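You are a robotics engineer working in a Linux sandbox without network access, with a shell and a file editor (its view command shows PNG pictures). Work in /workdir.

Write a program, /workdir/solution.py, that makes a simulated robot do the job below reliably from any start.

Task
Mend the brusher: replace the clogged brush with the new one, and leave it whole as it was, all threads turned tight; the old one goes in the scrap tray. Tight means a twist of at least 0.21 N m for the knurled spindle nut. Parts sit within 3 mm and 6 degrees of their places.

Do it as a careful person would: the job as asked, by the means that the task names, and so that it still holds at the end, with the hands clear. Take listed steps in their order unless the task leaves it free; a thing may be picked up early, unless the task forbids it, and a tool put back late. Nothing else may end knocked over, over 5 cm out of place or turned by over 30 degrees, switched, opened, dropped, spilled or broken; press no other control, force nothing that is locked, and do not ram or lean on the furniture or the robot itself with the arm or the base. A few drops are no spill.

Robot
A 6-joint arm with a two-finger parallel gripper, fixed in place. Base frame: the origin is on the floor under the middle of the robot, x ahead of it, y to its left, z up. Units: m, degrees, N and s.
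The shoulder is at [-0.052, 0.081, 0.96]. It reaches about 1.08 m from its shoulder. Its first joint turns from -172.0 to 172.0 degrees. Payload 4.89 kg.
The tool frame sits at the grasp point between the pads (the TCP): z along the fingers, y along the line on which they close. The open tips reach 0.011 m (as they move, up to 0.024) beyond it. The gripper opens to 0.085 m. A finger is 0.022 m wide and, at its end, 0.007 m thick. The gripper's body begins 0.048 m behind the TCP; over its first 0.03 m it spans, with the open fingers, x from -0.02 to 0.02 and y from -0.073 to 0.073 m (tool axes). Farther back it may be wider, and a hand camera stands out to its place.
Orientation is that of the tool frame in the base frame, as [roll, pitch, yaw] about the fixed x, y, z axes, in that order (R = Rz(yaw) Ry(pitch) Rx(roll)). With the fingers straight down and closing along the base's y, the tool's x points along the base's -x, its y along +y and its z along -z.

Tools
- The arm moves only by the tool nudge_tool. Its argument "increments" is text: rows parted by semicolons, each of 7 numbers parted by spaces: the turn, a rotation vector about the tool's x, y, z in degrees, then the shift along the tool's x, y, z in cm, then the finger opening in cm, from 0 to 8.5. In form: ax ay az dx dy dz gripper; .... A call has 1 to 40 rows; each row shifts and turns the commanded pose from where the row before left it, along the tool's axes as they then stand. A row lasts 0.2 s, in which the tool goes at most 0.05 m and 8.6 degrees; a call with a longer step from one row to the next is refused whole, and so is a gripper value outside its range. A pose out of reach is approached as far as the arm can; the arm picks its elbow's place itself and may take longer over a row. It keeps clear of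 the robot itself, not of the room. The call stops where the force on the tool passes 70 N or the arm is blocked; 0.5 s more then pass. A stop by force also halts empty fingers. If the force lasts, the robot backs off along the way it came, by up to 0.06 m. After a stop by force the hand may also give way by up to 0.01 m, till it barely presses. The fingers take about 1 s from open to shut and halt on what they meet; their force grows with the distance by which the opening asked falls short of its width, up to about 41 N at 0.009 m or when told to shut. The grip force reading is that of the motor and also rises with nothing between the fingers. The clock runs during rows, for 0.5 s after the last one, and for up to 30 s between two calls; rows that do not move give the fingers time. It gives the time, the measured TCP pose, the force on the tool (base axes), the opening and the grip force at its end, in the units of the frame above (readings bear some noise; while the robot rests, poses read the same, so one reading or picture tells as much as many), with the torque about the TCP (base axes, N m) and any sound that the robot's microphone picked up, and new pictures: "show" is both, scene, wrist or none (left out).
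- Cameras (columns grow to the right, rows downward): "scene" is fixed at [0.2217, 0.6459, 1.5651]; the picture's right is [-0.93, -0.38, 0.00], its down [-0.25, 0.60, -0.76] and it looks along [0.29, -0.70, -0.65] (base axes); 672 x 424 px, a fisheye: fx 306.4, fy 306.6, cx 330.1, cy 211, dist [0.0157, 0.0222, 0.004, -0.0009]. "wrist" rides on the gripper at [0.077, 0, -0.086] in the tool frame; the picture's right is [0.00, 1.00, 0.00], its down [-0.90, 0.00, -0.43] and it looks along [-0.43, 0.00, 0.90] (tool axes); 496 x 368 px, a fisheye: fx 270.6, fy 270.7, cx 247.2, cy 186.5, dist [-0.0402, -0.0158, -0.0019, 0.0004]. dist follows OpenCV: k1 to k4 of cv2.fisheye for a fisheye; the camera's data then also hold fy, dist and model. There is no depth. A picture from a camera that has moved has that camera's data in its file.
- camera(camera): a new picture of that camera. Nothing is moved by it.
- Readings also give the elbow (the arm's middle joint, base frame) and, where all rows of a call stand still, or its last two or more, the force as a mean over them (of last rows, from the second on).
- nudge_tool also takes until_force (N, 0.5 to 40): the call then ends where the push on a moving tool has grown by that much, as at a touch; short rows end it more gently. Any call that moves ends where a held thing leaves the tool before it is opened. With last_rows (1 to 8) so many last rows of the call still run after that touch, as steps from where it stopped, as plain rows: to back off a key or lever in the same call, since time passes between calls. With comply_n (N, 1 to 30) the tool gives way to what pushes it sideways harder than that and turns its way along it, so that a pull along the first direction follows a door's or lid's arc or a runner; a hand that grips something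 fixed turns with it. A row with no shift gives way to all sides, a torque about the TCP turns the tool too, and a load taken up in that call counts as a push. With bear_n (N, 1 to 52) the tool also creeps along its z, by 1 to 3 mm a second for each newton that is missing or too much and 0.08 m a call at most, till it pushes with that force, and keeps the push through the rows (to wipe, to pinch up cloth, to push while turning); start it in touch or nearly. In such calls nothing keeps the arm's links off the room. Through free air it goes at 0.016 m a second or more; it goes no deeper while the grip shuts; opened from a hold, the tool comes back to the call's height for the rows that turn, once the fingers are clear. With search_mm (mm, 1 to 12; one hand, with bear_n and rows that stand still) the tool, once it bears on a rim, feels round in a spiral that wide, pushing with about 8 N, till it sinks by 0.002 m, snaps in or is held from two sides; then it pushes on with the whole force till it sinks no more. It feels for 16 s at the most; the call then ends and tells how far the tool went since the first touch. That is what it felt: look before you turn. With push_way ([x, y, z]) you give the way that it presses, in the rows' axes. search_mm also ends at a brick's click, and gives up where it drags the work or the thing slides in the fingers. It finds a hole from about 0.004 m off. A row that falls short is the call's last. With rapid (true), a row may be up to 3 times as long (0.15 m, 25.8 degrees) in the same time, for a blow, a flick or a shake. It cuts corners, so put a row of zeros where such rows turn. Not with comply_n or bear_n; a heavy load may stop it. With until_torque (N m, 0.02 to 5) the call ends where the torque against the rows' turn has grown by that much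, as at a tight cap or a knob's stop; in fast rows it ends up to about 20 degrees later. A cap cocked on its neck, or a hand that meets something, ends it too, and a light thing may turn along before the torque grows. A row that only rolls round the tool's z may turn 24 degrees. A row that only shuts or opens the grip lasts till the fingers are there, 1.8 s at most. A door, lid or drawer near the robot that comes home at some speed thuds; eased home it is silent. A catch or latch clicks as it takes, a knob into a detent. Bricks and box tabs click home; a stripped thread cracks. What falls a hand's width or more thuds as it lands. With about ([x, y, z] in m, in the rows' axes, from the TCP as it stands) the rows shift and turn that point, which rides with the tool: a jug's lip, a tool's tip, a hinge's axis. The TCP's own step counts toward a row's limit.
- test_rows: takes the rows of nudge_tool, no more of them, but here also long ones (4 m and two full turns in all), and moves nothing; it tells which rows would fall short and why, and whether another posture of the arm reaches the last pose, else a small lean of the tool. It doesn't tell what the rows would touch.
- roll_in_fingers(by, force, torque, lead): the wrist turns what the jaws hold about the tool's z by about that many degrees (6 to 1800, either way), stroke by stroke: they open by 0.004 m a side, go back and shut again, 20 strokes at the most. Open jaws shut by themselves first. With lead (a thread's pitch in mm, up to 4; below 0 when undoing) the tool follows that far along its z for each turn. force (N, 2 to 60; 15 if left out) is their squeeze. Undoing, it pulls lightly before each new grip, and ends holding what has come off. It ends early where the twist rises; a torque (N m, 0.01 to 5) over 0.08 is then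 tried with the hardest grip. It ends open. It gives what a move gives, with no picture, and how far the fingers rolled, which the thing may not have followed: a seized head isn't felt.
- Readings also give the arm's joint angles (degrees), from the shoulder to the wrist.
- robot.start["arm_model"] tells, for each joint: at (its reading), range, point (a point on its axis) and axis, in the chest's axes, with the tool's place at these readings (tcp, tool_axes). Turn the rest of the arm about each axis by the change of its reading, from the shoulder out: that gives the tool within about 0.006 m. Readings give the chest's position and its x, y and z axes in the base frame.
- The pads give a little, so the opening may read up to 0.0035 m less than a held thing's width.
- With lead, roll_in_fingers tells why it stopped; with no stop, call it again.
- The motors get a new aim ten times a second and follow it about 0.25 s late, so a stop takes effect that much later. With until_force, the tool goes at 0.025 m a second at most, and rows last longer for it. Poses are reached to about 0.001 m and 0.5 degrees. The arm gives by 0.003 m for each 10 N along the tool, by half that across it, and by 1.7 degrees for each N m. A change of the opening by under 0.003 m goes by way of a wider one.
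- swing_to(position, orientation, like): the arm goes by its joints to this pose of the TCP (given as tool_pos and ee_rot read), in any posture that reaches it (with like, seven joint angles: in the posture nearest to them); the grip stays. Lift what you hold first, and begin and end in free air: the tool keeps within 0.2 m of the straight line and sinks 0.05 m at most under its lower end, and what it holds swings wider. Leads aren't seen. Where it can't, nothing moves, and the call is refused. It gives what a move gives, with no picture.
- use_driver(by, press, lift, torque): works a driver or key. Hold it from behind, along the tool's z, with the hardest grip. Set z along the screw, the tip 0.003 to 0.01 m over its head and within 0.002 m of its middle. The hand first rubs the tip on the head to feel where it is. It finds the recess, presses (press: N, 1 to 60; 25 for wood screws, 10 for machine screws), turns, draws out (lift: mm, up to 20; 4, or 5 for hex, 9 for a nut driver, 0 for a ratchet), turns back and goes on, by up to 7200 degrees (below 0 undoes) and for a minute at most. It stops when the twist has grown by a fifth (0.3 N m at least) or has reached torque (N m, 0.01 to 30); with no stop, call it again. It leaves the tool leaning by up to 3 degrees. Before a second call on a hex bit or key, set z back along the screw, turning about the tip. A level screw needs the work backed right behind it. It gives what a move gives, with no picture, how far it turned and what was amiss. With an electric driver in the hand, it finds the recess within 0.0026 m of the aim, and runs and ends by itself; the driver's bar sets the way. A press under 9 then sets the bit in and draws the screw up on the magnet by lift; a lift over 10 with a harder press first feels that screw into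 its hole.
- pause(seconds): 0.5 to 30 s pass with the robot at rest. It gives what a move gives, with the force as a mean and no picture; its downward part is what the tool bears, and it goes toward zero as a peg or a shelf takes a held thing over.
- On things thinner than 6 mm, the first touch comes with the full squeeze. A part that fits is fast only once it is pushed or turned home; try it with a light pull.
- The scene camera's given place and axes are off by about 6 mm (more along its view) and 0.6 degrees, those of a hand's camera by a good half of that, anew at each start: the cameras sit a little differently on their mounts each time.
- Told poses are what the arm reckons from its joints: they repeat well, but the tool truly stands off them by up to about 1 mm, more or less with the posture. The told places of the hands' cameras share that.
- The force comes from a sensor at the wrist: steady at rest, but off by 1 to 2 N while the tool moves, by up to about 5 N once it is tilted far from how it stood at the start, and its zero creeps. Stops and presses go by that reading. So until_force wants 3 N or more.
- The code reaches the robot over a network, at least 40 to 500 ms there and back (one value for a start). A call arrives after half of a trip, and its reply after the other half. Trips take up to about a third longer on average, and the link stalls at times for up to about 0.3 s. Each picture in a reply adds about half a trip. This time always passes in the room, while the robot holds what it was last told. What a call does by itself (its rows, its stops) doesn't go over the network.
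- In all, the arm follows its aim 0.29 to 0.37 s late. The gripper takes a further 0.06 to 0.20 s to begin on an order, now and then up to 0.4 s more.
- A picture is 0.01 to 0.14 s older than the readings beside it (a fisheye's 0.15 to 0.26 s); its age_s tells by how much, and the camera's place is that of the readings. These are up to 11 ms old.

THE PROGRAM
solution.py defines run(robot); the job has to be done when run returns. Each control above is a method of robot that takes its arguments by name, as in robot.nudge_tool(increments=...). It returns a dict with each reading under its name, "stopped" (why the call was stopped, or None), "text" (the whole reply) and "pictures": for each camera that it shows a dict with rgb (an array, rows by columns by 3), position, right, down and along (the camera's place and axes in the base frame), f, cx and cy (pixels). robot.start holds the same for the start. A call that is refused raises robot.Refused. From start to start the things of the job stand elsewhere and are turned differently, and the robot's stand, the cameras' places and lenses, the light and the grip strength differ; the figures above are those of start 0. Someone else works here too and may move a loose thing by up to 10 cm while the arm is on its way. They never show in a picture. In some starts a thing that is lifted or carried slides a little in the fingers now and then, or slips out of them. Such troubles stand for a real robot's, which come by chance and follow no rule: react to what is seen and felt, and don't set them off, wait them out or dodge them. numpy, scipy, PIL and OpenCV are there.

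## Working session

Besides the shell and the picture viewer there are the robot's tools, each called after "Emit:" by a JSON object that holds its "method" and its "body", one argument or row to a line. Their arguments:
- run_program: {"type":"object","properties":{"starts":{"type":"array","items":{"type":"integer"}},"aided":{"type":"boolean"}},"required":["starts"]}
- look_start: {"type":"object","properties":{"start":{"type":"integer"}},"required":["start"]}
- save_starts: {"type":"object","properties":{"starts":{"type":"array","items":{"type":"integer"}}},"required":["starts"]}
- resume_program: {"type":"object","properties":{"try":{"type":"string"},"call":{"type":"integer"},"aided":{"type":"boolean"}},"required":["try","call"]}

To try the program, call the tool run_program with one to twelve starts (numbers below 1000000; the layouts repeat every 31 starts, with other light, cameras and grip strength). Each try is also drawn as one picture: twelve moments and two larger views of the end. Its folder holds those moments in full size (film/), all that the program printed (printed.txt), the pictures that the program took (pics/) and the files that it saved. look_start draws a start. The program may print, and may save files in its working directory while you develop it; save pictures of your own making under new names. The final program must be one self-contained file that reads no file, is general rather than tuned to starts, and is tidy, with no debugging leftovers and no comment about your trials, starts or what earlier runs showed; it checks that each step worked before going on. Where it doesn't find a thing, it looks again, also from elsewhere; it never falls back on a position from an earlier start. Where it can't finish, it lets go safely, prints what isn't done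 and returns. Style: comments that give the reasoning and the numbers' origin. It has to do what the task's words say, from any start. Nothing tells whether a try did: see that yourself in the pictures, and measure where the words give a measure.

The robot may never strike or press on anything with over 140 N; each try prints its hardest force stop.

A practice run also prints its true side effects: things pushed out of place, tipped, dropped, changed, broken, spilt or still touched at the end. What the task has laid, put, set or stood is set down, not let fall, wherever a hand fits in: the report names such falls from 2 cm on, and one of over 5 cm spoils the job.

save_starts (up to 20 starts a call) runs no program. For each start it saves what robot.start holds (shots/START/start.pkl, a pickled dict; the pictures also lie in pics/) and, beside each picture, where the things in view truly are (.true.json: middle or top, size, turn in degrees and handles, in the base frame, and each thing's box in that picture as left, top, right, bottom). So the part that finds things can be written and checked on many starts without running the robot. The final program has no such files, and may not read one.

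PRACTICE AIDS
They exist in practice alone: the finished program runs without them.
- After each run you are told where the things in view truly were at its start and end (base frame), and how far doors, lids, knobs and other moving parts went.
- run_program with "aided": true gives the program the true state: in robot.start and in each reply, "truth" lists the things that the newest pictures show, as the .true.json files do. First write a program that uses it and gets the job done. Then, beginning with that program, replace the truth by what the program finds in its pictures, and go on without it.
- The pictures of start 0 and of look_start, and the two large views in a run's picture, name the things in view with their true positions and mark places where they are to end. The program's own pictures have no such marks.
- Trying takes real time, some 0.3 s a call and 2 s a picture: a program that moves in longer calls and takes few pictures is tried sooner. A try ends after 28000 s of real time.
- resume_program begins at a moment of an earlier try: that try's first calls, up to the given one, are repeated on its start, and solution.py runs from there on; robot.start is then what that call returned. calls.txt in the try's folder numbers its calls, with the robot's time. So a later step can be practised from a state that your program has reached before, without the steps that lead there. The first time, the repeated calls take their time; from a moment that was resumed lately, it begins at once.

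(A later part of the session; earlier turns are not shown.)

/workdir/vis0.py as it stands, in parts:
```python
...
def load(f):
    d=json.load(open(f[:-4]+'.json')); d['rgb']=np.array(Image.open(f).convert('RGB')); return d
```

View /workdir/tmp/m.png

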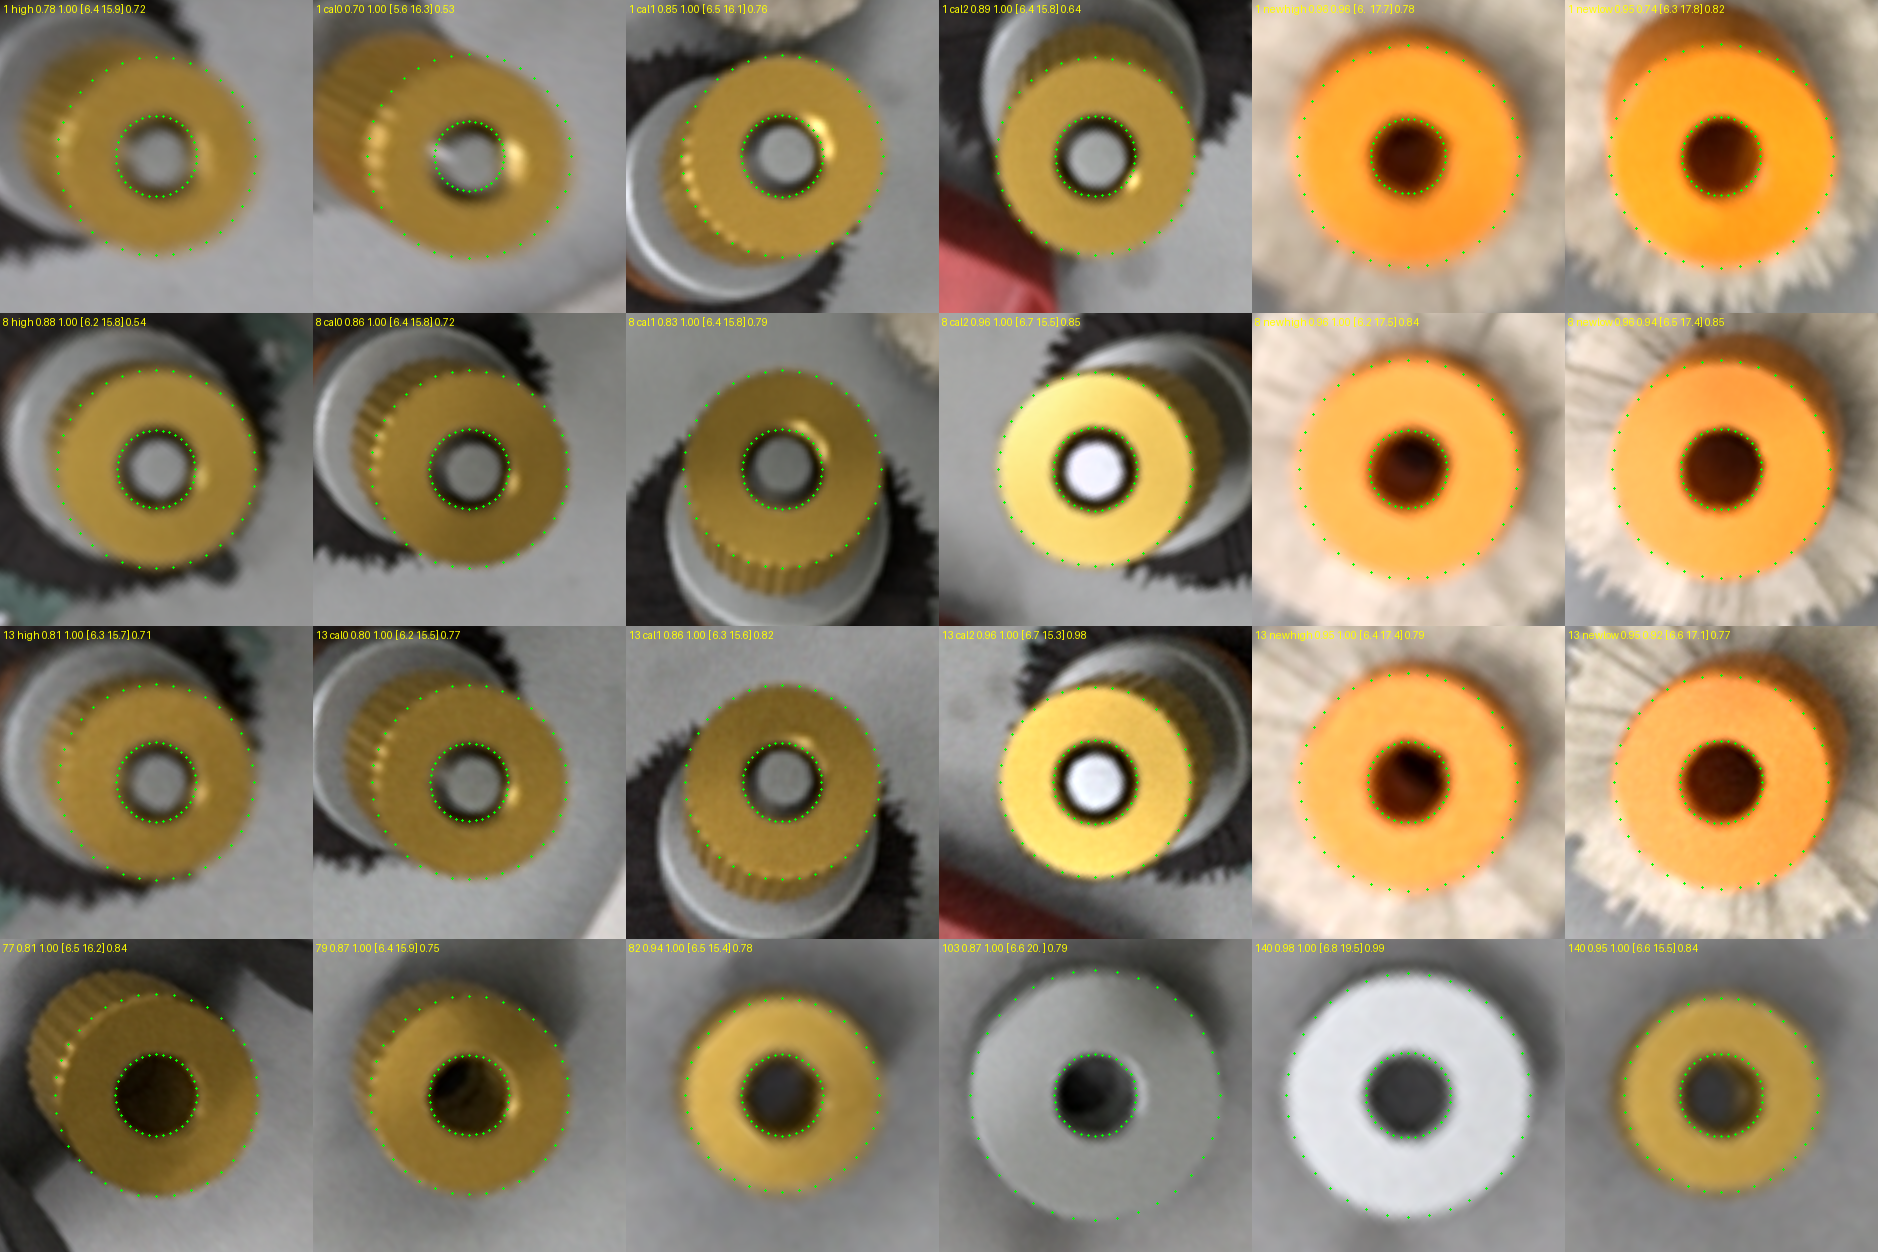

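```bash
cd /workdir && cut -c1-230 runs/012_start0/printed.txt | head -70; tail -n +60 solution.py | head -60; ls runs/012_start0; grep -h "stopped\|Stopped" runs/0*/printed.txt | cut -c1-100 | sort | uniq -c | sort -rn | head
```

```text
           t=328.4 p=[0.6709, 0.4584, 0.8946] err [ 0.8 -0.3  0.1] [-0.   0.1  0.3] F [2.4, 2.7, -0.1] T [-0.07, -0.08, 0.02] gap 0.0305 41.1 j6 49.7  
           t=334.3 p=[0.6703, 0.4587, 0.8951] err [ 0.2 -0.   0.6] [ 0.   0.1 -0. ] F [-0.8, 2.7, -0.2] T [0.03, -0.18, 0.01] gap 0.0321 40.5 j6 -150.0  
seat       t=340.9 p=[0.6707, 0.4587, 0.8942] err [0. 0. 0.] [0. 0. 0.] F [-0.1, 1.3, 0.1] T [-0.29, -0.13, -0.12] gap 0.0321 40.8 j6 15.0 stopped in row 30: the torque grew by the amount asked; the commanded  
clock: 340.9
tool_pos: [0.6707, 0.4587, 0.8942]
ee_rot: [180.0, 0.1, -168.2]
force: [-0.1, 1.3, 0.1]
ft_torque: [-0.29, -0.13, -0.12]
finger_gap: 0.0321
finger_force: 40.8
joint angles: [26.8, 42.1, 0.0, 68.7, 111.0, 90.0, 15.0]
elbow: [0.311, 0.1349, 1.275]
joints allow a turn about the tool's z of: [160.0, -190.0]
chest position: [-0.0002, 0.0001, 0.96]
chest axes: [[1.0, 0.0, 0.0], [0.0, 1.0, 0.0], [0.0, 0.0, 1.0]]
stopped in row 30: the torque grew by the amount asked; the commanded pose is now the measured one
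    T knurled spindle nut [0.67, 0.458, 0.874] -117.0 0
regrip     t=344.1 p=[0.6708, 0.4587, 0.8943] err [0.1 0.  0.1] [-0.  -0.   0.3] F [-0.9, -0.4, -0.3] T [0.08, -0.12, 0.0] gap 0.0321 40.7 j6 14.7  
tq 0.2     t=346.4 p=[0.6708, 0.4587, 0.8943] err [0. 0. 0.] [0. 0. 0.] F [-1.5, -0.8, 1.0] T [0.28, 0.02, -0.08] gap 0.0321 40.9 j6 19.4 stopped in row 4: the torque grew by the amount asked; the commanded p 
  pause    t=347.6 p=[0.6708, 0.4587, 0.8943] err [0. 0. 0.] [-0.  -0.   0.1] F [-0.7, 1.1, -0.4] T [0.15, -0.14, 0.03] gap 0.0321 41.2 j6 19.3  
  pause    t=348.8 p=[0.6708, 0.4587, 0.8943] err [0. 0. 0.] [-0.  -0.   0.2] F [0.6, 1.7, -0.4] T [-0.28, -0.13, 0.08] gap 0.0321 41.1 j6 19.2  
    T knurled spindle nut [0.67, 0.458, 0.874] -121.0 0
regrip     t=352.0 p=[0.6708, 0.4587, 0.8943] err [0. 0. 0.] [-0.1 -0.   0.2] F [-0.7, 1.4, -0.8] T [0.15, -0.02, -0.04] gap 0.0321 40.4 j6 19.2  
tq 0.3     t=353.9 p=[0.6708, 0.4587, 0.8943] err [0. 0. 0.] [0. 0. 0.] F [-0.3, 1.3, 0.4] T [0.06, -0.19, -0.19] gap 0.0321 40.8 j6 24.0 stopped in row 4: the torque grew by the amount asked; the commanded p 
  pause    t=355.1 p=[0.6708, 0.4587, 0.8943] err [0. 0. 0.] [-0.  -0.   0.3] F [0.5, 1.7, 0.2] T [-0.34, -0.15, 0.0] gap 0.0321 40.2 j6 23.6  
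  pause    t=356.3 p=[0.6708, 0.4587, 0.8943] err [0. 0. 0.] [ 0.  -0.   0.4] F [0.3, 0.6, 0.0] T [-0.42, -0.04, 0.06] gap 0.0321 40.2 j6 23.5  
    T knurled spindle nut [0.67, 0.458, 0.874] -126.0 0
regrip     t=359.8 p=[0.6708, 0.4587, 0.8944] err [0.  0.  0.1] [-0.  -0.   0.5] F [-0.1, 0.5, 0.4] T [-0.01, -0.19, 0.0] gap 0.0321 41.4 j6 23.5  
tq 0.35    t=360.9 p=[0.6708, 0.4587, 0.8944] err [0. 0. 0.] [0. 0. 0.] F [-0.3, 0.4, 0.2] T [-0.02, -0.05, -0.36] gap 0.0321 40.5 j6 24.4 stopped in row 3: the torque grew by the amount asked; the commanded p 
  pause    t=362.1 p=[0.6708, 0.4587, 0.8944] err [0. 0. 0.] [-0.  -0.   0.6] F [0.3, 0.0, 0.5] T [-0.36, 0.04, -0.1] gap 0.0321 40.9 j6 23.9  
  pause    t=363.3 p=[0.6708, 0.4587, 0.8944] err [0. 0. 0.] [-0.  -0.   0.8] F [-1.0, -1.8, 1.1] T [0.01, 0.03, -0.11] gap 0.0321 40.4 j6 23.7  
    T knurled spindle nut [0.67, 0.458, 0.874] -127.0 0
regrip     t=367.2 p=[0.6708, 0.4587, 0.8945] err [0.  0.  0.1] [-0.  -0.   0.8] F [-1.6, -0.7, 1.3] T [0.09, -0.07, 0.01] gap 0.0321 40.9 j6 23.6  
tq 0.4     t=368.3 p=[0.6709, 0.4587, 0.8945] err [0. 0. 0.] [0. 0. 0.] F [-0.3, 0.1, -0.1] T [-0.02, -0.06, -0.34] gap 0.0316 40.5 j6 24.4 stopped in row 3: the torque grew by the amount asked; the commanded p 
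  pause    t=369.5 p=[0.6709, 0.4587, 0.8945] err [0. 0. 0.] [-0.   0.   0.4] F [-0.5, 0.0, 0.2] T [0.04, -0.15, -0.16] gap 0.0316 41.2 j6 24.0  
  pause    t=370.7 p=[0.6709, 0.4587, 0.8945] err [0. 0. 0.] [-0.  -0.   0.6] F [-0.6, 0.2, 0.1] T [0.33, -0.09, -0.06] gap 0.0316 40.8 j6 23.8  
    T knurled spindle nut [0.67, 0.458, 0.874] -128.0 0
regrip     t=373.9 p=[0.6709, 0.4587, 0.8946] err [0.  0.  0.1] [ 0.  -0.1  0.7] F [-1.8, -0.6, 1.4] T [-0.02, -0.08, 0.0] gap 0.0316 40.9 j6 23.7  
tq 0.5     t=375.2 p=[0.671, 0.4587, 0.8946] err [0. 0. 0.] [0. 0. 0.] F [-0.1, 0.2, -0.4] T [-0.01, -0.03, -0.33] gap 0.0321 40.4 j6 25.6 stopped in row 3: the torque grew by the amount asked; the commanded p 
  pause    t=376.4 p=[0.671, 0.4587, 0.8946] err [0. 0. 0.] [ 0.  -0.   0.5] F [0.7, 0.0, -0.4] T [0.02, 0.04, -0.17] gap 0.0321 40.5 j6 25.1  
  pause    t=377.7 p=[0.671, 0.4587, 0.8946] err [0. 0. 0.] [ 0.  -0.   0.6] F [1.0, 0.0, -0.6] T [0.07, -0.11, -0.07] gap 0.0321 41.3 j6 24.9  
    T knurled spindle nut [0.67, 0.458, 0.874] -128.0 0
regrip     t=381.5 p=[0.671, 0.4587, 0.8947] err [0.  0.  0.1] [ 0.  -0.   0.7] F [0.9, -0.1, -0.5] T [-0.02, 0.04, -0.01] gap 0.0321 41.6 j6 24.9  
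tq 0.6     t=387.0 p=[0.6711, 0.4584, 0.8947] err [0. 0. 0.] [0. 0. 0.] F [-2.9, -0.9, 1.1] T [0.15, -0.18, -0.23] gap 0.0305 40.6 j6 50.3 stopped in row 19: the torque grew by the amount asked; the commanded  
  pause    t=388.2 p=[0.6711, 0.4584, 0.8947] err [0. 0. 0.] [-0.  -0.1  0.3] F [-0.8, 0.0, 0.2] T [0.18, -0.38, 0.0] gap 0.0305 40.7 j6 50.0  
  pause    t=389.4 p=[0.6711, 0.4584, 0.8947] err [0. 0. 0.] [-0.  -0.1  0.4] F [0.8, 0.7, -0.3] T [-0.29, 0.08, -0.01] gap 0.0305 40.9 j6 49.9  
    T knurled spindle nut [0.67, 0.458, 0.874] -130.0 0
regrip     t=392.8 p=[0.671, 0.4584, 0.8949] err [-0.1  0.   0.2] [-0.  -0.1  0.4] F [-0.3, 0.7, -0.4] T [-0.37, 0.1, -0.02] gap 0.0305 41.2 j6 49.9  
tq 0.8     t=395.3 p=[0.6709, 0.4584, 0.8949] err [0. 0. 0.] [0. 0. 0.] F [-0.8, 0.3, 0.6] T [-0.04, -0.08, -0.18] gap 0.0308 40.5 j6 55.0 stopped in row 5: the torque grew by the amount asked; the commanded p 
  pause    t=396.5 p=[0.6708, 0.4584, 0.8949] err [-0.1  0.   0. ] [ 0.  -0.   0.4] F [0.8, 0.9, -0.5] T [-0.24, 0.07, 0.08] gap 0.0308 41.0 j6 54.6  
  pause    t=397.7 p=[0.6708, 0.4584, 0.8949] err [-0.1  0.   0. ] [ 0.  -0.   0.6] F [-0.3, 0.1, -0.7] T [-0.33, 0.15, 0.07] gap 0.0305 40.8 j6 54.5  
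    T knurled spindle nut [0.67, 0.458, 0.874] -134.0 0
regrip     t=400.9 p=[0.6708, 0.4584, 0.8949] err [-0.1  0.   0. ] [ 0.  -0.   0.2] F [-2.1, -1.1, 1.0] T [-0.16, 0.1, 0.03] gap 0.0308 40.5 j6 54.8  
tq 1.0     t=410.8 p=[0.6704, 0.4583, 0.8945] err [-0.5 -0.1 -0.4] [-0.   0.2  0.6] F [-0.7, 0.1, 0.2] T [-0.06, 0.05, 0.33] gap 0.0321 40.6 j6 112.4  
  pause    t=412.0 p=[0.6704, 0.4582, 0.8945] err [-0.5 -0.2 -0.4] [-0.   0.2  0.3] F [0.4, 0.3, -0.5] T [0.14, -0.29, 0.07] gap 0.0321 40.8 j6 112.7  
  pause    t=413.2 p=[0.6704, 0.4582, 0.8945] err [-0.5 -0.2 -0.4] [-0.   0.2  0.1] F [-2.6, -1.4, 1.3] T [0.02, 0.01, 0.09] gap 0.0321 41.1 j6 112.9  
    T knurled spindle nut [0.67, 0.458, 0.874] -137.0 0
        print(f"{tag:10s} t={r['clock']} p={r['tool_pos']} err",np.round((s.p-s.cp)*1000,1),np.round(np.degrees(Rot.from_matrix(s.R@s.cR.T).as_rotvec()),1),'F',r['force'],'T',r['ft_torque'],'gap',r['finger_gap'],r['finger_force'],'j6',r['joint angles'][-1],(r['stopped'] or '')[:70],[ (k,r[k]) for k in r if not k.startswith('stopped') and k not in ('stopped','text','clock','tool_pos','ee_rot','force','ft_torque','finger_gap','finger_force','joint angles','elbow','chest position','chest axes','truth','pictures','mean force',"joints allow a turn about the tool's z of")] or '')
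def run(robot):
    robot.start=robot.pause(seconds=0.5)
    a=Arm2(robot); a.gap=2.0
    N=['knurled spindle nut']
    a.roll(200,1.75e-3*200/360); a.show()
    a.grip(4.2); a.roll(-200); a.grip(1.8); a.show()
    a.roll(238,1.75e-3*160/360,per=6,until_torque=0.12); a.show('seat'); print(a.last['text']); truth(robot,N)
    for tq in (0.2,0.3,0.35,0.4,0.5,0.6,0.8,1.0):
        a.grip(4.2); a.grip(1.8); a.show('regrip')
        a.roll(58,per=1.5,until_torque=tq); a.show(f'tq {tq}'); 
        for i in range(2):
            a.last=robot.pause(seconds=0.5); a.show('  pause')
        truth(robot,N)
        if a.last['joint angles'][-1]>110: a.grip(4.2); a.roll(-180)
calls.txt
film
film.png
pics
printed.txt
solution.py
      1 tq 0.8     t=395.3 p=[0.6709, 0.4584, 0.8949] err [0. 0. 0.] [0. 0. 0.] F [-0.8, 0.3, 0.6] T [-0.04,
      1 tq 0.6     t=387.0 p=[0.6711, 0.4584, 0.8947] err [0. 0. 0.] [0. 0. 0.] F [-2.9, -0.9, 1.1] T [0.15,
      1 tq 0.5     t=375.2 p=[0.671, 0.4587, 0.8946] err [0. 0. 0.] [0. 0. 0.] F [-0.1, 0.2, -0.4] T [-0.01,
      1 tq 0.4     t=368.3 p=[0.6709, 0.4587, 0.8945] err [0. 0. 0.] [0. 0. 0.] F [-0.3, 0.1, -0.1] T [-0.02
      1 tq 0.35    t=360.9 p=[0.6708, 0.4587, 0.8944] err [0. 0. 0.] [0. 0. 0.] F [-0.3, 0.4, 0.2] T [-0.02,
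      1 tq 0.3     t=353.9 p=[0.6708, 0.4587, 0.8943] err [0. 0. 0.] [0. 0. 0.] F [-0.3, 1.3, 0.4] T [0.06, 
      1 tq 0.2     t=346.4 p=[0.6708, 0.4587, 0.8943] err [0. 0. 0.] [0. 0. 0.] F [-1.5, -0.8, 1.0] T [0.28,
      1 touch      t=38.8 p=[0.7405, 0.3171, 0.9061] err [0. 0. 0.] [0. 0. 0.] F [0.1, 0.0, 0.9] T [0.03, -0
      1 touch      t=34.0 p=[0.6914, 0.4146, 0.9068] err [0. 0. 0.] [0. 0. 0.] F [-0.6, 0.3, -0.2] T [-0.05,
      1 touch      t=29.9 p=[0.5992, 0.4578, 0.9068] err [0. 0. 0.] [0. 0. 0.] F [0.2, 0.0, 0.8] T [-0.02, 0
```

```bash
cd /workdir && cut -c1-200 runs/010_start0/printed.txt | head -80; sed -n 1,12p runs/009_start0/calls.txt | cut -c1-200
```

```text
           t=328.4 p=[0.6709, 0.4584, 0.8946] err [ 0.8 -0.3  0.1] [-0.   0.1  0.3] F [2.4, 2.7, -0.1] T [-0.07, -0.08, 0.02] gap 0.0305 41.1 j6 49.7  
           t=334.3 p=[0.6703, 0.4587, 0.8951] err [ 0.2 -0.   0.6] [ 0.   0.1 -0. ] F [-0.8, 2.7, -0.2] T [0.03, -0.18, 0.01] gap 0.0321 40.5 j6 -150.0  
204        t=335.8 p=[0.6703, 0.4587, 0.8951] err [ 0.2 -0.   0.6] [-0.   0.1  0.1] F [-0.5, 2.5, 0.4] T [-0.03, 0.0, 0.0] gap 0.0321 40.8 j6 -146.1  
208        t=337.2 p=[0.6701, 0.4587, 0.895] err [-0.  -0.   0.5] [-0.   0.1  0.4] F [-0.4, 3.8, 0.4] T [-0.13, -0.07, 0.01] gap 0.0321 40.5 j6 -142.4  
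212        t=338.7 p=[0.6701, 0.4587, 0.8949] err [-0.  -0.   0.4] [-0.1  0.1  0.2] F [-0.8, 4.3, 0.7] T [-0.23, -0.13, 0.03] gap 0.0321 40.7 j6 -138.2  
216        t=340.1 p=[0.6701, 0.4587, 0.8949] err [-0.  -0.   0.4] [-0.1  0.2  0.1] F [-1.6, 3.2, 0.2] T [-0.11, -0.16, 0.02] gap 0.0321 41.1 j6 -134.1  
220        t=341.5 p=[0.6702, 0.4587, 0.8949] err [ 0.1 -0.   0.4] [-0.1  0.2  0.2] F [-0.8, 2.8, 0.0] T [0.0, -0.04, 0.02] gap 0.0321 41.1 j6 -130.2  
224        t=343.0 p=[0.6702, 0.4587, 0.8949] err [ 0.1 -0.   0.4] [-0.1  0.2 -0. ] F [2.2, 4.9, -0.1] T [-0.05, -0.03, 0.02] gap 0.0321 40.4 j6 -126.0  
228        t=344.4 p=[0.6702, 0.4588, 0.8949] err [0.1 0.1 0.4] [-0.1  0.2  0.2] F [2.0, 4.4, -0.3] T [0.03, -0.04, 0.01] gap 0.0321 40.7 j6 -122.2  
232        t=345.9 p=[0.6702, 0.4588, 0.8949] err [0.1 0.1 0.4] [-0.1  0.2  0.2] F [1.6, 5.5, 0.2] T [-0.13, -0.1, 0.02] gap 0.0321 41.4 j6 -118.2  
236        t=347.3 p=[0.6702, 0.4588, 0.8948] err [0.1 0.1 0.3] [-0.   0.3  0.2] F [2.2, 4.8, -0.4] T [-0.03, -0.01, 0.04] gap 0.0321 41.0 j6 -114.2  
240        t=348.8 p=[0.6702, 0.4588, 0.8948] err [0.1 0.1 0.3] [-0.   0.3  0.1] F [2.4, 5.1, -0.2] T [-0.08, 0.03, 0.01] gap 0.0321 40.7 j6 -110.1  
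244        t=350.2 p=[0.6702, 0.4588, 0.8948] err [0.1 0.1 0.3] [-0.   0.3  0.2] F [2.8, 5.6, 0.1] T [-0.12, 0.03, 0.03] gap 0.0321 40.5 j6 -106.2  
248        t=351.6 p=[0.6703, 0.4588, 0.8948] err [0.2 0.1 0.3] [-0.1  0.3  0. ] F [1.9, 4.9, -0.3] T [-0.05, -0.06, 0.02] gap 0.0321 41.0 j6 -102.1  
252        t=353.1 p=[0.6703, 0.4588, 0.8948] err [0.2 0.1 0.3] [0.  0.4 0.2] F [2.5, 5.3, 0.0] T [-0.09, 0.01, 0.03] gap 0.0321 40.6 j6 -98.2  
256        t=354.6 p=[0.6703, 0.4588, 0.8947] err [0.2 0.1 0.2] [-0.1  0.3  0.2] F [2.5, 4.5, 0.3] T [0.04, 0.0, 0.03] gap 0.0321 40.8 j6 -94.2  
260        t=356.0 p=[0.6704, 0.4588, 0.8947] err [0.3 0.1 0.2] [0.  0.4 0.1] F [2.8, 5.3, 0.4] T [-0.03, -0.02, 0.01] gap 0.0321 40.5 j6 -90.1  
264        t=357.4 p=[0.6704, 0.4588, 0.8947] err [0.3 0.1 0.2] [-0.   0.3  0.2] F [1.7, 5.4, 0.2] T [-0.07, -0.16, 0.02] gap 0.0321 41.3 j6 -86.2  
268        t=358.9 p=[0.6704, 0.4589, 0.8947] err [0.3 0.2 0.2] [-0.1  0.3  0.2] F [1.7, 4.3, 0.6] T [0.17, -0.02, 0.03] gap 0.0321 41.4 j6 -82.2  
272        t=360.3 p=[0.6704, 0.4588, 0.8947] err [0.3 0.1 0.2] [-0.   0.3  0.2] F [2.0, 4.9, 0.2] T [-0.03, -0.03, 0.02] gap 0.0321 41.0 j6 -78.2  
276        t=361.8 p=[0.6704, 0.4588, 0.8946] err [0.3 0.1 0.1] [0.1 0.3 0. ] F [1.4, 4.9, 0.1] T [-0.06, -0.1, 0.02] gap 0.0321 41.0 j6 -74.0  
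280        t=363.2 p=[0.6704, 0.4588, 0.8946] err [0.3 0.1 0.1] [0.  0.2 0.2] F [1.7, 4.6, 0.0] T [0.16, -0.01, 0.02] gap 0.0321 41.3 j6 -70.2  
284        t=364.7 p=[0.6704, 0.4588, 0.8946] err [0.3 0.1 0.1] [ 0.   0.3 -0.1] F [1.7, 4.7, 0.0] T [0.14, 0.03, 0.04] gap 0.0321 40.9 j6 -65.9  
288        t=366.1 p=[0.6704, 0.4588, 0.8946] err [0.3 0.1 0.1] [0.1 0.3 0.3] F [1.6, 4.5, 0.3] T [0.03, -0.08, 0.02] gap 0.0321 40.8 j6 -62.3  
292        t=367.6 p=[0.6705, 0.4588, 0.8946] err [0.4 0.1 0.1] [0.  0.3 0.1] F [2.6, 4.5, 0.0] T [0.21, 0.05, 0.04] gap 0.0321 40.7 j6 -58.1  
296        t=369.0 p=[0.6705, 0.4588, 0.8946] err [0.4 0.1 0.1] [0.  0.3 0.3] F [2.3, 4.2, 0.2] T [0.24, 0.12, 0.01] gap 0.0321 40.9 j6 -54.4  
300        t=370.5 p=[0.6705, 0.4588, 0.8945] err [ 0.4  0.1 -0. ] [0.1 0.4 0.2] F [2.3, 4.1, 0.2] T [0.21, 0.12, 0.03] gap 0.0321 40.9 j6 -50.2  
304        t=371.9 p=[0.6705, 0.4588, 0.8945] err [ 0.4  0.1 -0. ] [0.1 0.4 0. ] F [1.8, 4.4, 0.4] T [0.19, 0.01, 0.04] gap 0.0321 40.9 j6 -46.1  
308        t=373.3 p=[0.6706, 0.4588, 0.8945] err [ 0.5  0.1 -0. ] [0.  0.5 0.1] F [1.6, 5.5, 0.0] T [0.1, 0.03, 0.02] gap 0.0321 40.1 j6 -42.2  
312        t=374.8 p=[0.6706, 0.4588, 0.8945] err [ 0.5  0.1 -0. ] [ 0.   0.5 -0.1] F [2.2, 4.7, -0.4] T [0.11, 0.04, 0.0] gap 0.0321 40.8 j6 -38.0  
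316        t=376.2 p=[0.6709, 0.4589, 0.8943] err [ 0.8  0.2 -0.2] [0.1 0.5 0.1] F [2.8, 4.3, 0.5] T [0.28, 0.13, 0.02] gap 0.0321 41.0 j6 -34.2  
320        t=377.7 p=[0.671, 0.4589, 0.8943] err [ 0.9  0.2 -0.2] [0.1 0.5 0.3] F [2.2, 4.7, -0.3] T [0.15, 0.03, 0.02] gap 0.0321 41.2 j6 -30.4  
324        t=379.1 p=[0.671, 0.4589, 0.8943] err [ 0.9  0.2 -0.2] [0.1 0.4 0.2] F [2.3, 4.5, -0.4] T [0.2, 0.08, 0.03] gap 0.0321 40.5 j6 -26.2  
328        t=380.6 p=[0.671, 0.4589, 0.8943] err [ 0.9  0.2 -0.2] [0.1 0.4 0.1] F [2.2, 4.2, -0.3] T [0.21, 0.07, 0.01] gap 0.0321 40.8 j6 -22.1  
332        t=382.0 p=[0.671, 0.4588, 0.8943] err [ 0.9  0.1 -0.2] [0.1 0.4 0.3] F [2.3, 4.3, -0.3] T [0.2, 0.09, 0.02] gap 0.0321 40.9 j6 -18.4  
336        t=383.5 p=[0.671, 0.4588, 0.8942] err [ 0.9  0.1 -0.3] [0.3 0.4 0.1] F [2.4, 3.7, -0.6] T [0.31, 0.11, 0.02] gap 0.0321 39.7 j6 -14.2  
340        t=384.9 p=[0.671, 0.4587, 0.8942] err [ 0.9 -0.  -0.3] [0.3 0.4 0.3] F [1.9, 4.3, 0.2] T [0.28, 0.09, 0.02] gap 0.0321 41.3 j6 -10.4  
344        t=386.4 p=[0.6709, 0.4587, 0.8942] err [ 0.8 -0.  -0.3] [0.4 0.3 0.1] F [1.8, 4.1, -0.1] T [0.22, 0.0, 0.02] gap 0.0321 40.9 j6 -6.3  
348        t=387.8 p=[0.6709, 0.4587, 0.8942] err [ 0.8 -0.  -0.3] [0.4 0.2 0.3] F [1.7, 4.6, 0.1] T [0.24, -0.03, 0.02] gap 0.0321 40.5 j6 -2.4  
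352        t=389.6 p=[0.6709, 0.4587, 0.8942] err [ 0.8 -0.  -0.3] [0.3 0.3 0.1] F [1.5, 4.7, 0.0] T [0.16, 0.01, 0.02] gap 0.0321 40.5 j6 1.8  
356        t=391.0 p=[0.6709, 0.4587, 0.8941] err [ 0.8 -0.  -0.4] [0.3 0.1 0.2] F [2.1, 4.3, -0.8] T [0.22, -0.02, 0.04] gap 0.0321 41.0 j6 5.7  
360        t=392.4 p=[0.6709, 0.4587, 0.8941] err [ 0.8 -0.  -0.4] [0.3 0.1 0.3] F [2.2, 5.0, -0.9] T [0.11, -0.02, 0.04] gap 0.0321 40.6 j6 9.6  
364        t=393.9 p=[0.6709, 0.4587, 0.8941] err [ 0.8 -0.  -0.4] [0.1 0.2 0.3] F [2.0, 4.7, 0.1] T [0.13, -0.11, 0.09] gap 0.0321 41.0 j6 13.6  
368        t=395.3 p=[0.6709, 0.4587, 0.8941] err [ 0.8 -0.  -0.4] [0.1 0.  0.6] F [2.4, 4.4, 0.3] T [0.23, 0.0, 0.1] gap 0.0321 41.1 j6 17.4  
372        t=396.8 p=[0.6709, 0.4587, 0.8941] err [ 0.8 -0.  -0.4] [0.1 0.2 0.7] F [0.7, 4.3, -0.7] T [0.05, -0.33, 0.22] gap 0.0321 41.1 j6 21.2  
376        t=398.2 p=[0.6707, 0.4587, 0.8941] err [ 0.6 -0.  -0.4] [0.  0.1 0.5] F [1.9, 4.2, -0.7] T [0.12, -0.19, 0.3] gap 0.0321 41.5 j6 25.5  
380        t=399.6 p=[0.6695, 0.4585, 0.8942] err [-0.6 -0.2 -0.3] [0.1 0.2 0.8] F [-1.1, 4.0, -0.4] T [0.04, -0.14, 0.28] gap 0.0321 40.2 j6 29.1  
384        t=401.1 p=[0.6694, 0.4587, 0.8942] err [-0.7 -0.  -0.3] [-0.1  0.   0.6] F [-1.3, 3.2, 0.4] T [-0.12, -0.01, 0.2] gap 0.0316 40.1 j6 33.5  
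388        t=402.5 p=[0.6692, 0.4587, 0.8942] err [-0.9 -0.  -0.3] [0.  0.2 0.6] F [-0.7, 4.0, -0.1] T [-0.09, -0.07, 0.21] gap 0.0316 40.3 j6 37.4  
392        t=404.0 p=[0.6693, 0.4588, 0.8942] err [-0.8  0.1 -0.3] [0.1 0.2 0.2] F [-0.8, 3.4, -0.1] T [0.01, -0.07, 0.03] gap 0.0313 41.0 j6 41.7  
396        t=405.4 p=[0.6695, 0.4588, 0.8942] err [-0.6  0.1 -0.3] [-0.   0.1  0.6] F [-0.5, 3.6, -0.5] T [0.0, -0.17, 0.19] gap 0.0305 40.8 j6 45.5  
400        t=406.9 p=[0.6697, 0.4588, 0.8942] err [-0.4  0.1 -0.3] [0.  0.2 0.9] F [-0.4, 4.0, 0.4] T [0.06, -0.19, 0.45] gap 0.0305 40.6 j6 49.1  
404        t=408.3 p=[0.6698, 0.4588, 0.8942] err [-0.3  0.1 -0.3] [0.1 0.2 1. ] F [-1.4, 3.4, 0.0] T [0.23, -0.42, 0.51] gap 0.0308 40.5 j6 52.9  
    T new brush [0.671, 0.458, 0.844] -50.0 0
    T clamp flange [0.671, 0.458, 0.861] -55.0 0
    T knurled spindle nut [0.67, 0.458, 0.874] -133.0 0
    T clogged brush [0.565, 0.683, 0.756] -45.0 0
hold       t=410.1 p=[0.6698, 0.4587, 0.8942] err [-0.3 -0.  -0.3] [0.2 0.2 0.6] F [1.5, 4.7, -0.5] T [-0.13, -0.01, 0.27] gap 0.0308 40.9 j6 53.4  
hold       t=411.6 p=[0.6698, 0.4587, 0.8942] err [-0.3 -0.  -0.3] [0.2 0.2 0.5] F [-1.6, 2.8, 1.4] T [-0.26, 0.33, 0.19] gap 0.0308 40.7 j6 53.5  
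hold       t=413.0 p=[0.6698, 0.4587, 0.8941] err [-0.3 -0.  -0.4] [0.1 0.2 0.5] F [-3.0, 2.1, 1.4] T [0.25, -0.2, 0.18] gap 0.0308 41.1 j6 53.5  
open       t=414.9 p=[0.6698, 0.4588, 0.8942] err [-0.3  0.1 -0.3] [0.1 0.2 0.5] F [-0.5, 0.5, -0.5] T [-0.07, -0.08, -0.01] gap 0.0416 0.0 j6 53.4  
    T new brush [0.671, 0.458, 0.844] -50.0 0
    T clamp flange [0.671, 0.458, 0.861] -55.0 0
    T knurled spindle nut [0.67, 0.458, 0.874] -133.0 0
    T clogged brush [0.565, 0.683, 0.756] -45.0 0
grip       t=416.6 p=[0.6698, 0.4588, 0.8942] err [-0.3  0.1 -0.3] [0.1 0.2 0.6] F [-1.7, 0.0, 0.5] T [0.21, -0.38, 0.08] gap 0.0308 40.8 j6 53.3  
back       t=418.1 p=[0.6698, 0.4588, 0.8942] err [-0.3  0.1 -0.3] [-0.1  0.1  0.1] F [-1.4, 2.4, -0.1] T [0.36, -0.22, 0.04] gap 0.0305 40.8 j6 53.0  
back       t=419.5 p=[0.6699, 0.4588, 0.8942] err [-0.2  0.1 -0.3] [-0.   0.1 -0.2] F [-1.7, 3.1, -0.2] T [0.19, -0.27, -0.18] gap 0.0305 40.4 j6 52.3  
back       t=420.9 p=[0.6699, 0.4587, 0.8942] err [-0.2 -0.  -0.3] [-0.   0.1 -0.5] F [-0.6, 3.6, -0.8] T [0.13, -0.39, -0.13] gap 0.0305 40.5 j6 51.5  
back       t=422.4 p=[0.67, 0.4586, 0.8942] err [-0.1 -0.1 -0.3] [ 0.1  0.1 -0.5] F [0.3, 3.5, -0.8] T [-0.15, 0.15, -0.33] gap 0.0305 40.2 j6 50.4  
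back       t=423.8 p=[0.6703, 0.4589, 0.894] err [ 0.2  0.2 -0.5] [ 0.   0.2 -0.7] F [-1.8, 2.3, -0.2] T [0.44, -0.21, -0.33] gap 0.0305 40.8 j6 49.7  
back       t=425.3 p=[0.6703, 0.4589, 0.894] err [ 0.2  0.2 -0.5] [ 0.   0.2 -0.7] F [-2.7, 2.9, 0.8] T [0.03, -0.15, -0.4] gap 0.0305 41.1 j6 48.7  
back       t=426.7 p=[0.6703, 0.4589, 0.894] err [ 0.2  0.2 -0.5] [ 0.   0.2 -0.7] F [-2.1, 3.5, -0.4] T [0.03, -0.3, -0.29] gap 0.0305 40.8 j6 47.6  
back       t=428.2 p=[0.6703, 0.4589, 0.894] err [ 0.2  0.2 -0.5] [ 0.1  0.2 -0.6] F [-0.3, 4.3, -0.5] T [-0.09, -0.12, -0.32] gap 0.0305 40.2 j6 46.6  
back       t=429.6 p=[0.6703, 0.4589, 0.894] err [ 0.2  0.2 -0.5] [ 0.   0.2 -0.5] F [-2.8, 2.6, 0.8] T [0.09, 0.08, -0.3] gap 0.0305 40.4 j6 45.5  
back       t=431.1 p=[0.6703, 0.4589, 0.894] err [ 0.2  0.2 -0.5] [ 0.   0.2 -0.6] F [-0.5, 3.8, 0.1] T [0.02, -0.22, -0.3] gap 0.0305 40.8 j6 44.6  
back       t=432.5 p=[0.6703, 0.4589, 0.894] err [ 0.2  0.2 -0.5] [ 0.   0.2 -0.4] F [-1.5, 3.2, 0.1] T [-0.14, 0.11, -0.26] gap 0.0305 40.5 j6 43.4  
back       t=434.0 p=[0.6703, 0.4589, 0.894] err [ 0.2  0.2 -0.5] [ 0.   0.2 -0.4] F [-1.8, 3.2, -0.5] T [-0.2, 0.08, -0.24] gap 0.0305 40.6 j6 42.4  
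back       t=435.4 p=[0.6704, 0.4588, 0.894] err [ 0.3  0.1 -0.5] [ 0.1  0.3 -0.3] F [-0.4, 5.4, -0.2] T [-0.29, -0.2, -0.13] gap 0.0305 40.4 j6 41.3  
back       t=436.8 p=[0.6703, 0.4588, 0.894] err [ 0.2  0.1 -0.5] [ 0.   0.3 -0.5] F [-2.0, 4.1, -0.5] T [0.2, -0.23, -0.1] gap 0.0305 40.5 j6 40.5  
1 3.2 s nudge_tool
2 5.4 s nudge_tool
3 7.5 s nudge_tool
4 9.1 s nudge_tool
5 12.7 s nudge_tool
6 14.1 s nudge_tool
7 15.2 s nudge_tool
8 16.8 s nudge_tool
9 20.2 s nudge_tool
10 21.7 s nudge_tool
11 25.1 s nudge_tool
12 26.6 s nudge_tool
```

```bash
cd /workdir && grep -h -o "stopped in row.*" runs/00[5-9]*/printed.txt runs/011*/printed.txt | sed 's/[0-9]\+/N/g' | sort | uniq -c | sort -rn | head; python3 - <<'E'
import pickle,numpy as np
for i in range(31):
    s=pickle.load(open(f'/workdir/shots/{i}/start.pkl','rb'))
    print(i,s['tool_pos'],s['ee_rot'],s['joint angles'],s['chest position'],s['arm_model']['point'][0],s['pictures']['wrist']['rgb'].shape,s['pictures']['wrist']['model'],round(s['pictures']['wrist']['f']),s['pictures']['scene'].get('model'))
E
```

```text
      4 stopped in row N: the force on the tool changed by as much as was ask 
      3 stopped in row N: the force on the tool changed by as much as was asked; the commanded pose now lies on the row's line, as far along as the tool got [('stopped in row N', "the force on the tool changed by as much as was asked; the commanded pose now lies on the row's line, as far along as the tool got")]
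      2 stopped in row N: the force on the tool changed by as much as was aske 
0 [0.2566, 0.4984, 1.1613] [179.9, 0.0, 180.0] [54.0, 3.6, 0.0, 83.6, 87.3, 90.0, 54.0] [-0.0002, 0.0001, 0.96] [0.06, 0.0, 0.0] (368, 496, 3) fisheye 271 fisheye
1 [0.5594, 0.0422, 1.0909] [-180.0, 0.1, 180.0] [-10.7, -0.8, 0.0, 98.4, 97.7, 90.0, -10.7] [-0.0, -0.0001, 0.9599] [0.06, 0.0, 0.0] (368, 496, 3) fisheye 271 fisheye
2 [0.438, 0.182, 1.1558] [180.0, 0.0, 180.0] [7.1, -12.7, 0.0, 99.3, 86.6, 90.0, 7.0] [0.0, -0.0001, 0.96] [0.06, 0.0, 0.0] (368, 496, 3) fisheye 271 fisheye
3 [0.3144, 0.4791, 1.0689] [180.0, 0.0, -180.0] [47.7, 5.4, 0.0, 95.1, 100.6, 90.0, 47.7] [0.0, -0.0001, 0.9598] [0.06, 0.0, 0.0] (368, 496, 3) fisheye 271 fisheye
4 [0.6176, -0.0642, 1.1345] [180.0, 0.0, -180.0] [-20.4, 7.2, 0.0, 83.6, 90.7, 90.0, -20.3] [-0.0, -0.0, 0.9598] [0.06, 0.0, 0.0] (368, 496, 3) fisheye 271 fisheye
5 [0.4197, 0.3924, 1.1697] [-180.0, 0.0, 180.0] [32.9, 3.3, 0.0, 82.7, 85.9, 90.0, 32.9] [0.0002, -0.0001, 0.96] [0.06, 0.0, 0.0] (368, 496, 3) fisheye 271 fisheye
6 [0.3753, 0.2323, 1.1154] [180.0, 0.1, -180.0] [16.3, -17.0, 0.0, 108.3, 91.4, 90.0, 16.3] [0.0, 0.0002, 0.9601] [0.06, 0.0, 0.0] (368, 496, 3) fisheye 271 fisheye
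7 [0.62, 0.085, 1.1079] [-180.0, 0.0, 180.0] [-5.1, 8.0, 0.0, 86.5, 94.5, 90.0, -5.1] [0.0, -0.0001, 0.96] [0.06, 0.0, 0.0] (368, 496, 3) fisheye 271 fisheye
8 [0.1121, 0.5493, 1.1376] [180.0, 0.0, 180.0] [70.5, 5.8, 0.0, 84.7, 90.5, 90.0, 70.5] [0.0001, -0.0001, 0.9599] [0.06, 0.0, 0.0] (368, 496, 3) fisheye 271 fisheye
9 [0.3205, -0.5111, 1.1004] [179.9, 0.0, 180.0] [-76.5, 9.2, 0.0, 86.3, 95.4, 90.0, -76.5] [-0.0, 0.0001, 0.9601] [0.06, 0.0, 0.0] (368, 496, 3) fisheye 271 fisheye
10 [0.2903, 0.4178, 1.15] [180.0, 0.0, -180.0] [44.8, -4.6, 0.0, 93.4, 88.8, 90.0, 44.8] [0.0, 0.0001, 0.96] [0.06, 0.0, 0.0] (368, 496, 3) fisheye 271 fisheye
11 [0.5341, 0.0036, 1.0999] [-180.0, 0.0, -180.0] [-16.0, -4.7, 0.0, 100.8, 96.1, 90.0, -16.0] [-0.0001, 0.0001, 0.9601] [0.06, 0.0, 0.0] (368, 496, 3) fisheye 271 fisheye
12 [0.1477, 0.456, 1.1239] [180.0, 0.0, 180.0] [62.4, -6.3, 0.0, 98.7, 92.4, 90.0, 62.3] [0.0, -0.0, 0.96] [0.06, 0.0, 0.0] (368, 496, 3) fisheye 271 fisheye
13 [0.4265, 0.2329, 1.1716] [-180.0, 0.1, -180.0] [14.5, -10.5, 0.0, 95.3, 84.9, 90.0, 14.5] [0.0001, -0.0, 0.9599] [0.06, 0.0, 0.0] (368, 496, 3) fisheye 271 fisheye
14 [0.4243, 0.4862, 1.1009] [180.0, 0.0, -179.9] [40.4, 13.9, 0.0, 80.5, 94.4, 90.0, 40.3] [-0.0001, 0.0002, 0.96] [0.06, 0.0, 0.0] (368, 496, 3) fisheye 271 fisheye
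15 [0.3466, 0.2763, 1.0764] [-180.0, 0.0, 180.0] [24.3, -15.6, 0.0, 113.0, 97.5, 90.0, 24.3] [0.0001, 0.0001, 0.9602] [0.06, 0.0, 0.0] (368, 496, 3) fisheye 271 fisheye
16 [0.1031, 0.4942, 1.151] [180.0, 0.0, 180.0] [69.3, -1.9, 0.0, 90.7, 88.8, 90.0, 69.3] [0.0, -0.0001, 0.9602] [0.06, 0.0, 0.0] (368, 496, 3) fisheye 271 fisheye
17 [0.5593, 0.0411, 1.1412] [-180.0, 0.1, 180.0] [-10.8, -1.3, 0.0, 91.5, 90.3, 90.0, -10.8] [0.0001, -0.0001, 0.9601] [0.06, 0.0, 0.0] (368, 496, 3) fisheye 271 fisheye
18 [0.5116, 0.036, 1.111] [179.9, 0.0, 180.0] [-12.7, -7.9, 0.0, 102.0, 94.1, 89.9, -12.7] [-0.0002, 0.0001, 0.9601] [0.06, 0.0, 0.0] (368, 496, 3) fisheye 271 fisheye
19 [0.5255, 0.1951, 1.151] [-180.0, 0.0, 180.0] [7.4, -0.7, 0.0, 89.5, 88.8, 90.0, 7.4] [0.0001, -0.0001, 0.9601] [0.06, 0.0, 0.0] (368, 496, 3) fisheye 271 fisheye
20 [0.5605, -0.0046, 1.0633] [180.0, 0.0, 180.0] [-16.1, -0.2, 0.0, 101.9, 101.7, 90.0, -16.1] [-0.0001, 0.0001, 0.96] [0.06, 0.0, 0.0] (368, 496, 3) fisheye 271 fisheye
21 [0.5014, 0.0498, 1.1704] [180.0, 0.0, -179.9] [-11.1, -9.1, 0.0, 94.3, 85.3, 90.0, -11.2] [0.0001, -0.0001, 0.96] [0.06, 0.0, 0.0] (368, 496, 3) fisheye 271 fisheye
22 [0.2092, 0.522, 1.1233] [180.0, 0.0, 180.0] [59.8, 4.7, 0.0, 88.0, 92.7, 90.0, 59.8] [-0.0001, -0.0, 0.9599] [0.06, 0.0, 0.0] (368, 496, 3) fisheye 271 fisheye
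23 [0.5898, 0.2385, 1.0683] [-180.0, 0.0, -180.0] [10.9, 10.7, 0.0, 89.1, 99.8, 90.0, 10.9] [-0.0001, -0.0, 0.9599] [0.06, 0.0, 0.0] (368, 496, 3) fisheye 271 fisheye
24 [0.2879, 0.4445, 1.0696] [-180.0, 0.0, 180.0] [47.3, -0.5, 0.0, 101.3, 100.8, 90.0, 47.3] [0.0, 0.0, 0.9599] [0.06, 0.0, 0.0] (368, 496, 3) fisheye 271 fisheye
25 [0.6082, -0.0555, 1.1081] [180.0, 0.0, 180.0] [-19.9, 5.9, 0.0, 88.9, 94.8, 90.0, -19.9] [-0.0, -0.0001, 0.9601] [0.06, 0.0, 0.0] (368, 496, 3) fisheye 271 fisheye
26 [0.3827, 0.5181, 1.0994] [180.0, 0.0, 180.0] [45.4, 14.2, 0.0, 80.2, 94.5, 90.0, 45.4] [-0.0001, 0.0001, 0.9598] [0.06, 0.0, 0.0] (368, 496, 3) fisheye 271 fisheye
27 [0.3012, 0.4279, 1.1596] [180.0, 0.0, 180.0] [44.8, -2.6, 0.0, 90.1, 87.6, 90.0, 44.8] [-0.0, 0.0001, 0.9599] [0.06, 0.0, 0.0] (368, 496, 3) fisheye 271 fisheye
28 [0.5425, 0.2594, 1.1468] [-179.9, 0.0, 180.0] [14.1, 5.3, 0.0, 83.8, 89.1, 90.0, 14.1] [0.0, 0.0001, 0.9601] [0.06, 0.0, 0.0] (368, 496, 3) fisheye 271 fisheye
29 [0.506, -0.124, 1.1709] [-179.9, 0.0, 180.0] [-32.4, -6.5, 0.0, 92.0, 85.5, 90.1, -32.4] [0.0001, -0.0001, 0.9599] [0.06, 0.0, 0.0] (368, 496, 3) fisheye 271 fisheye
30 [0.2933, 0.3886, 1.0676] [-180.0, 0.0, -180.0] [41.8, -7.1, 0.0, 107.7, 100.6, 90.0, 41.8] [-0.0001, 0.0001, 0.96] [0.06, 0.0, 0.0] (368, 496, 3) fisheye 271 fisheye
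```

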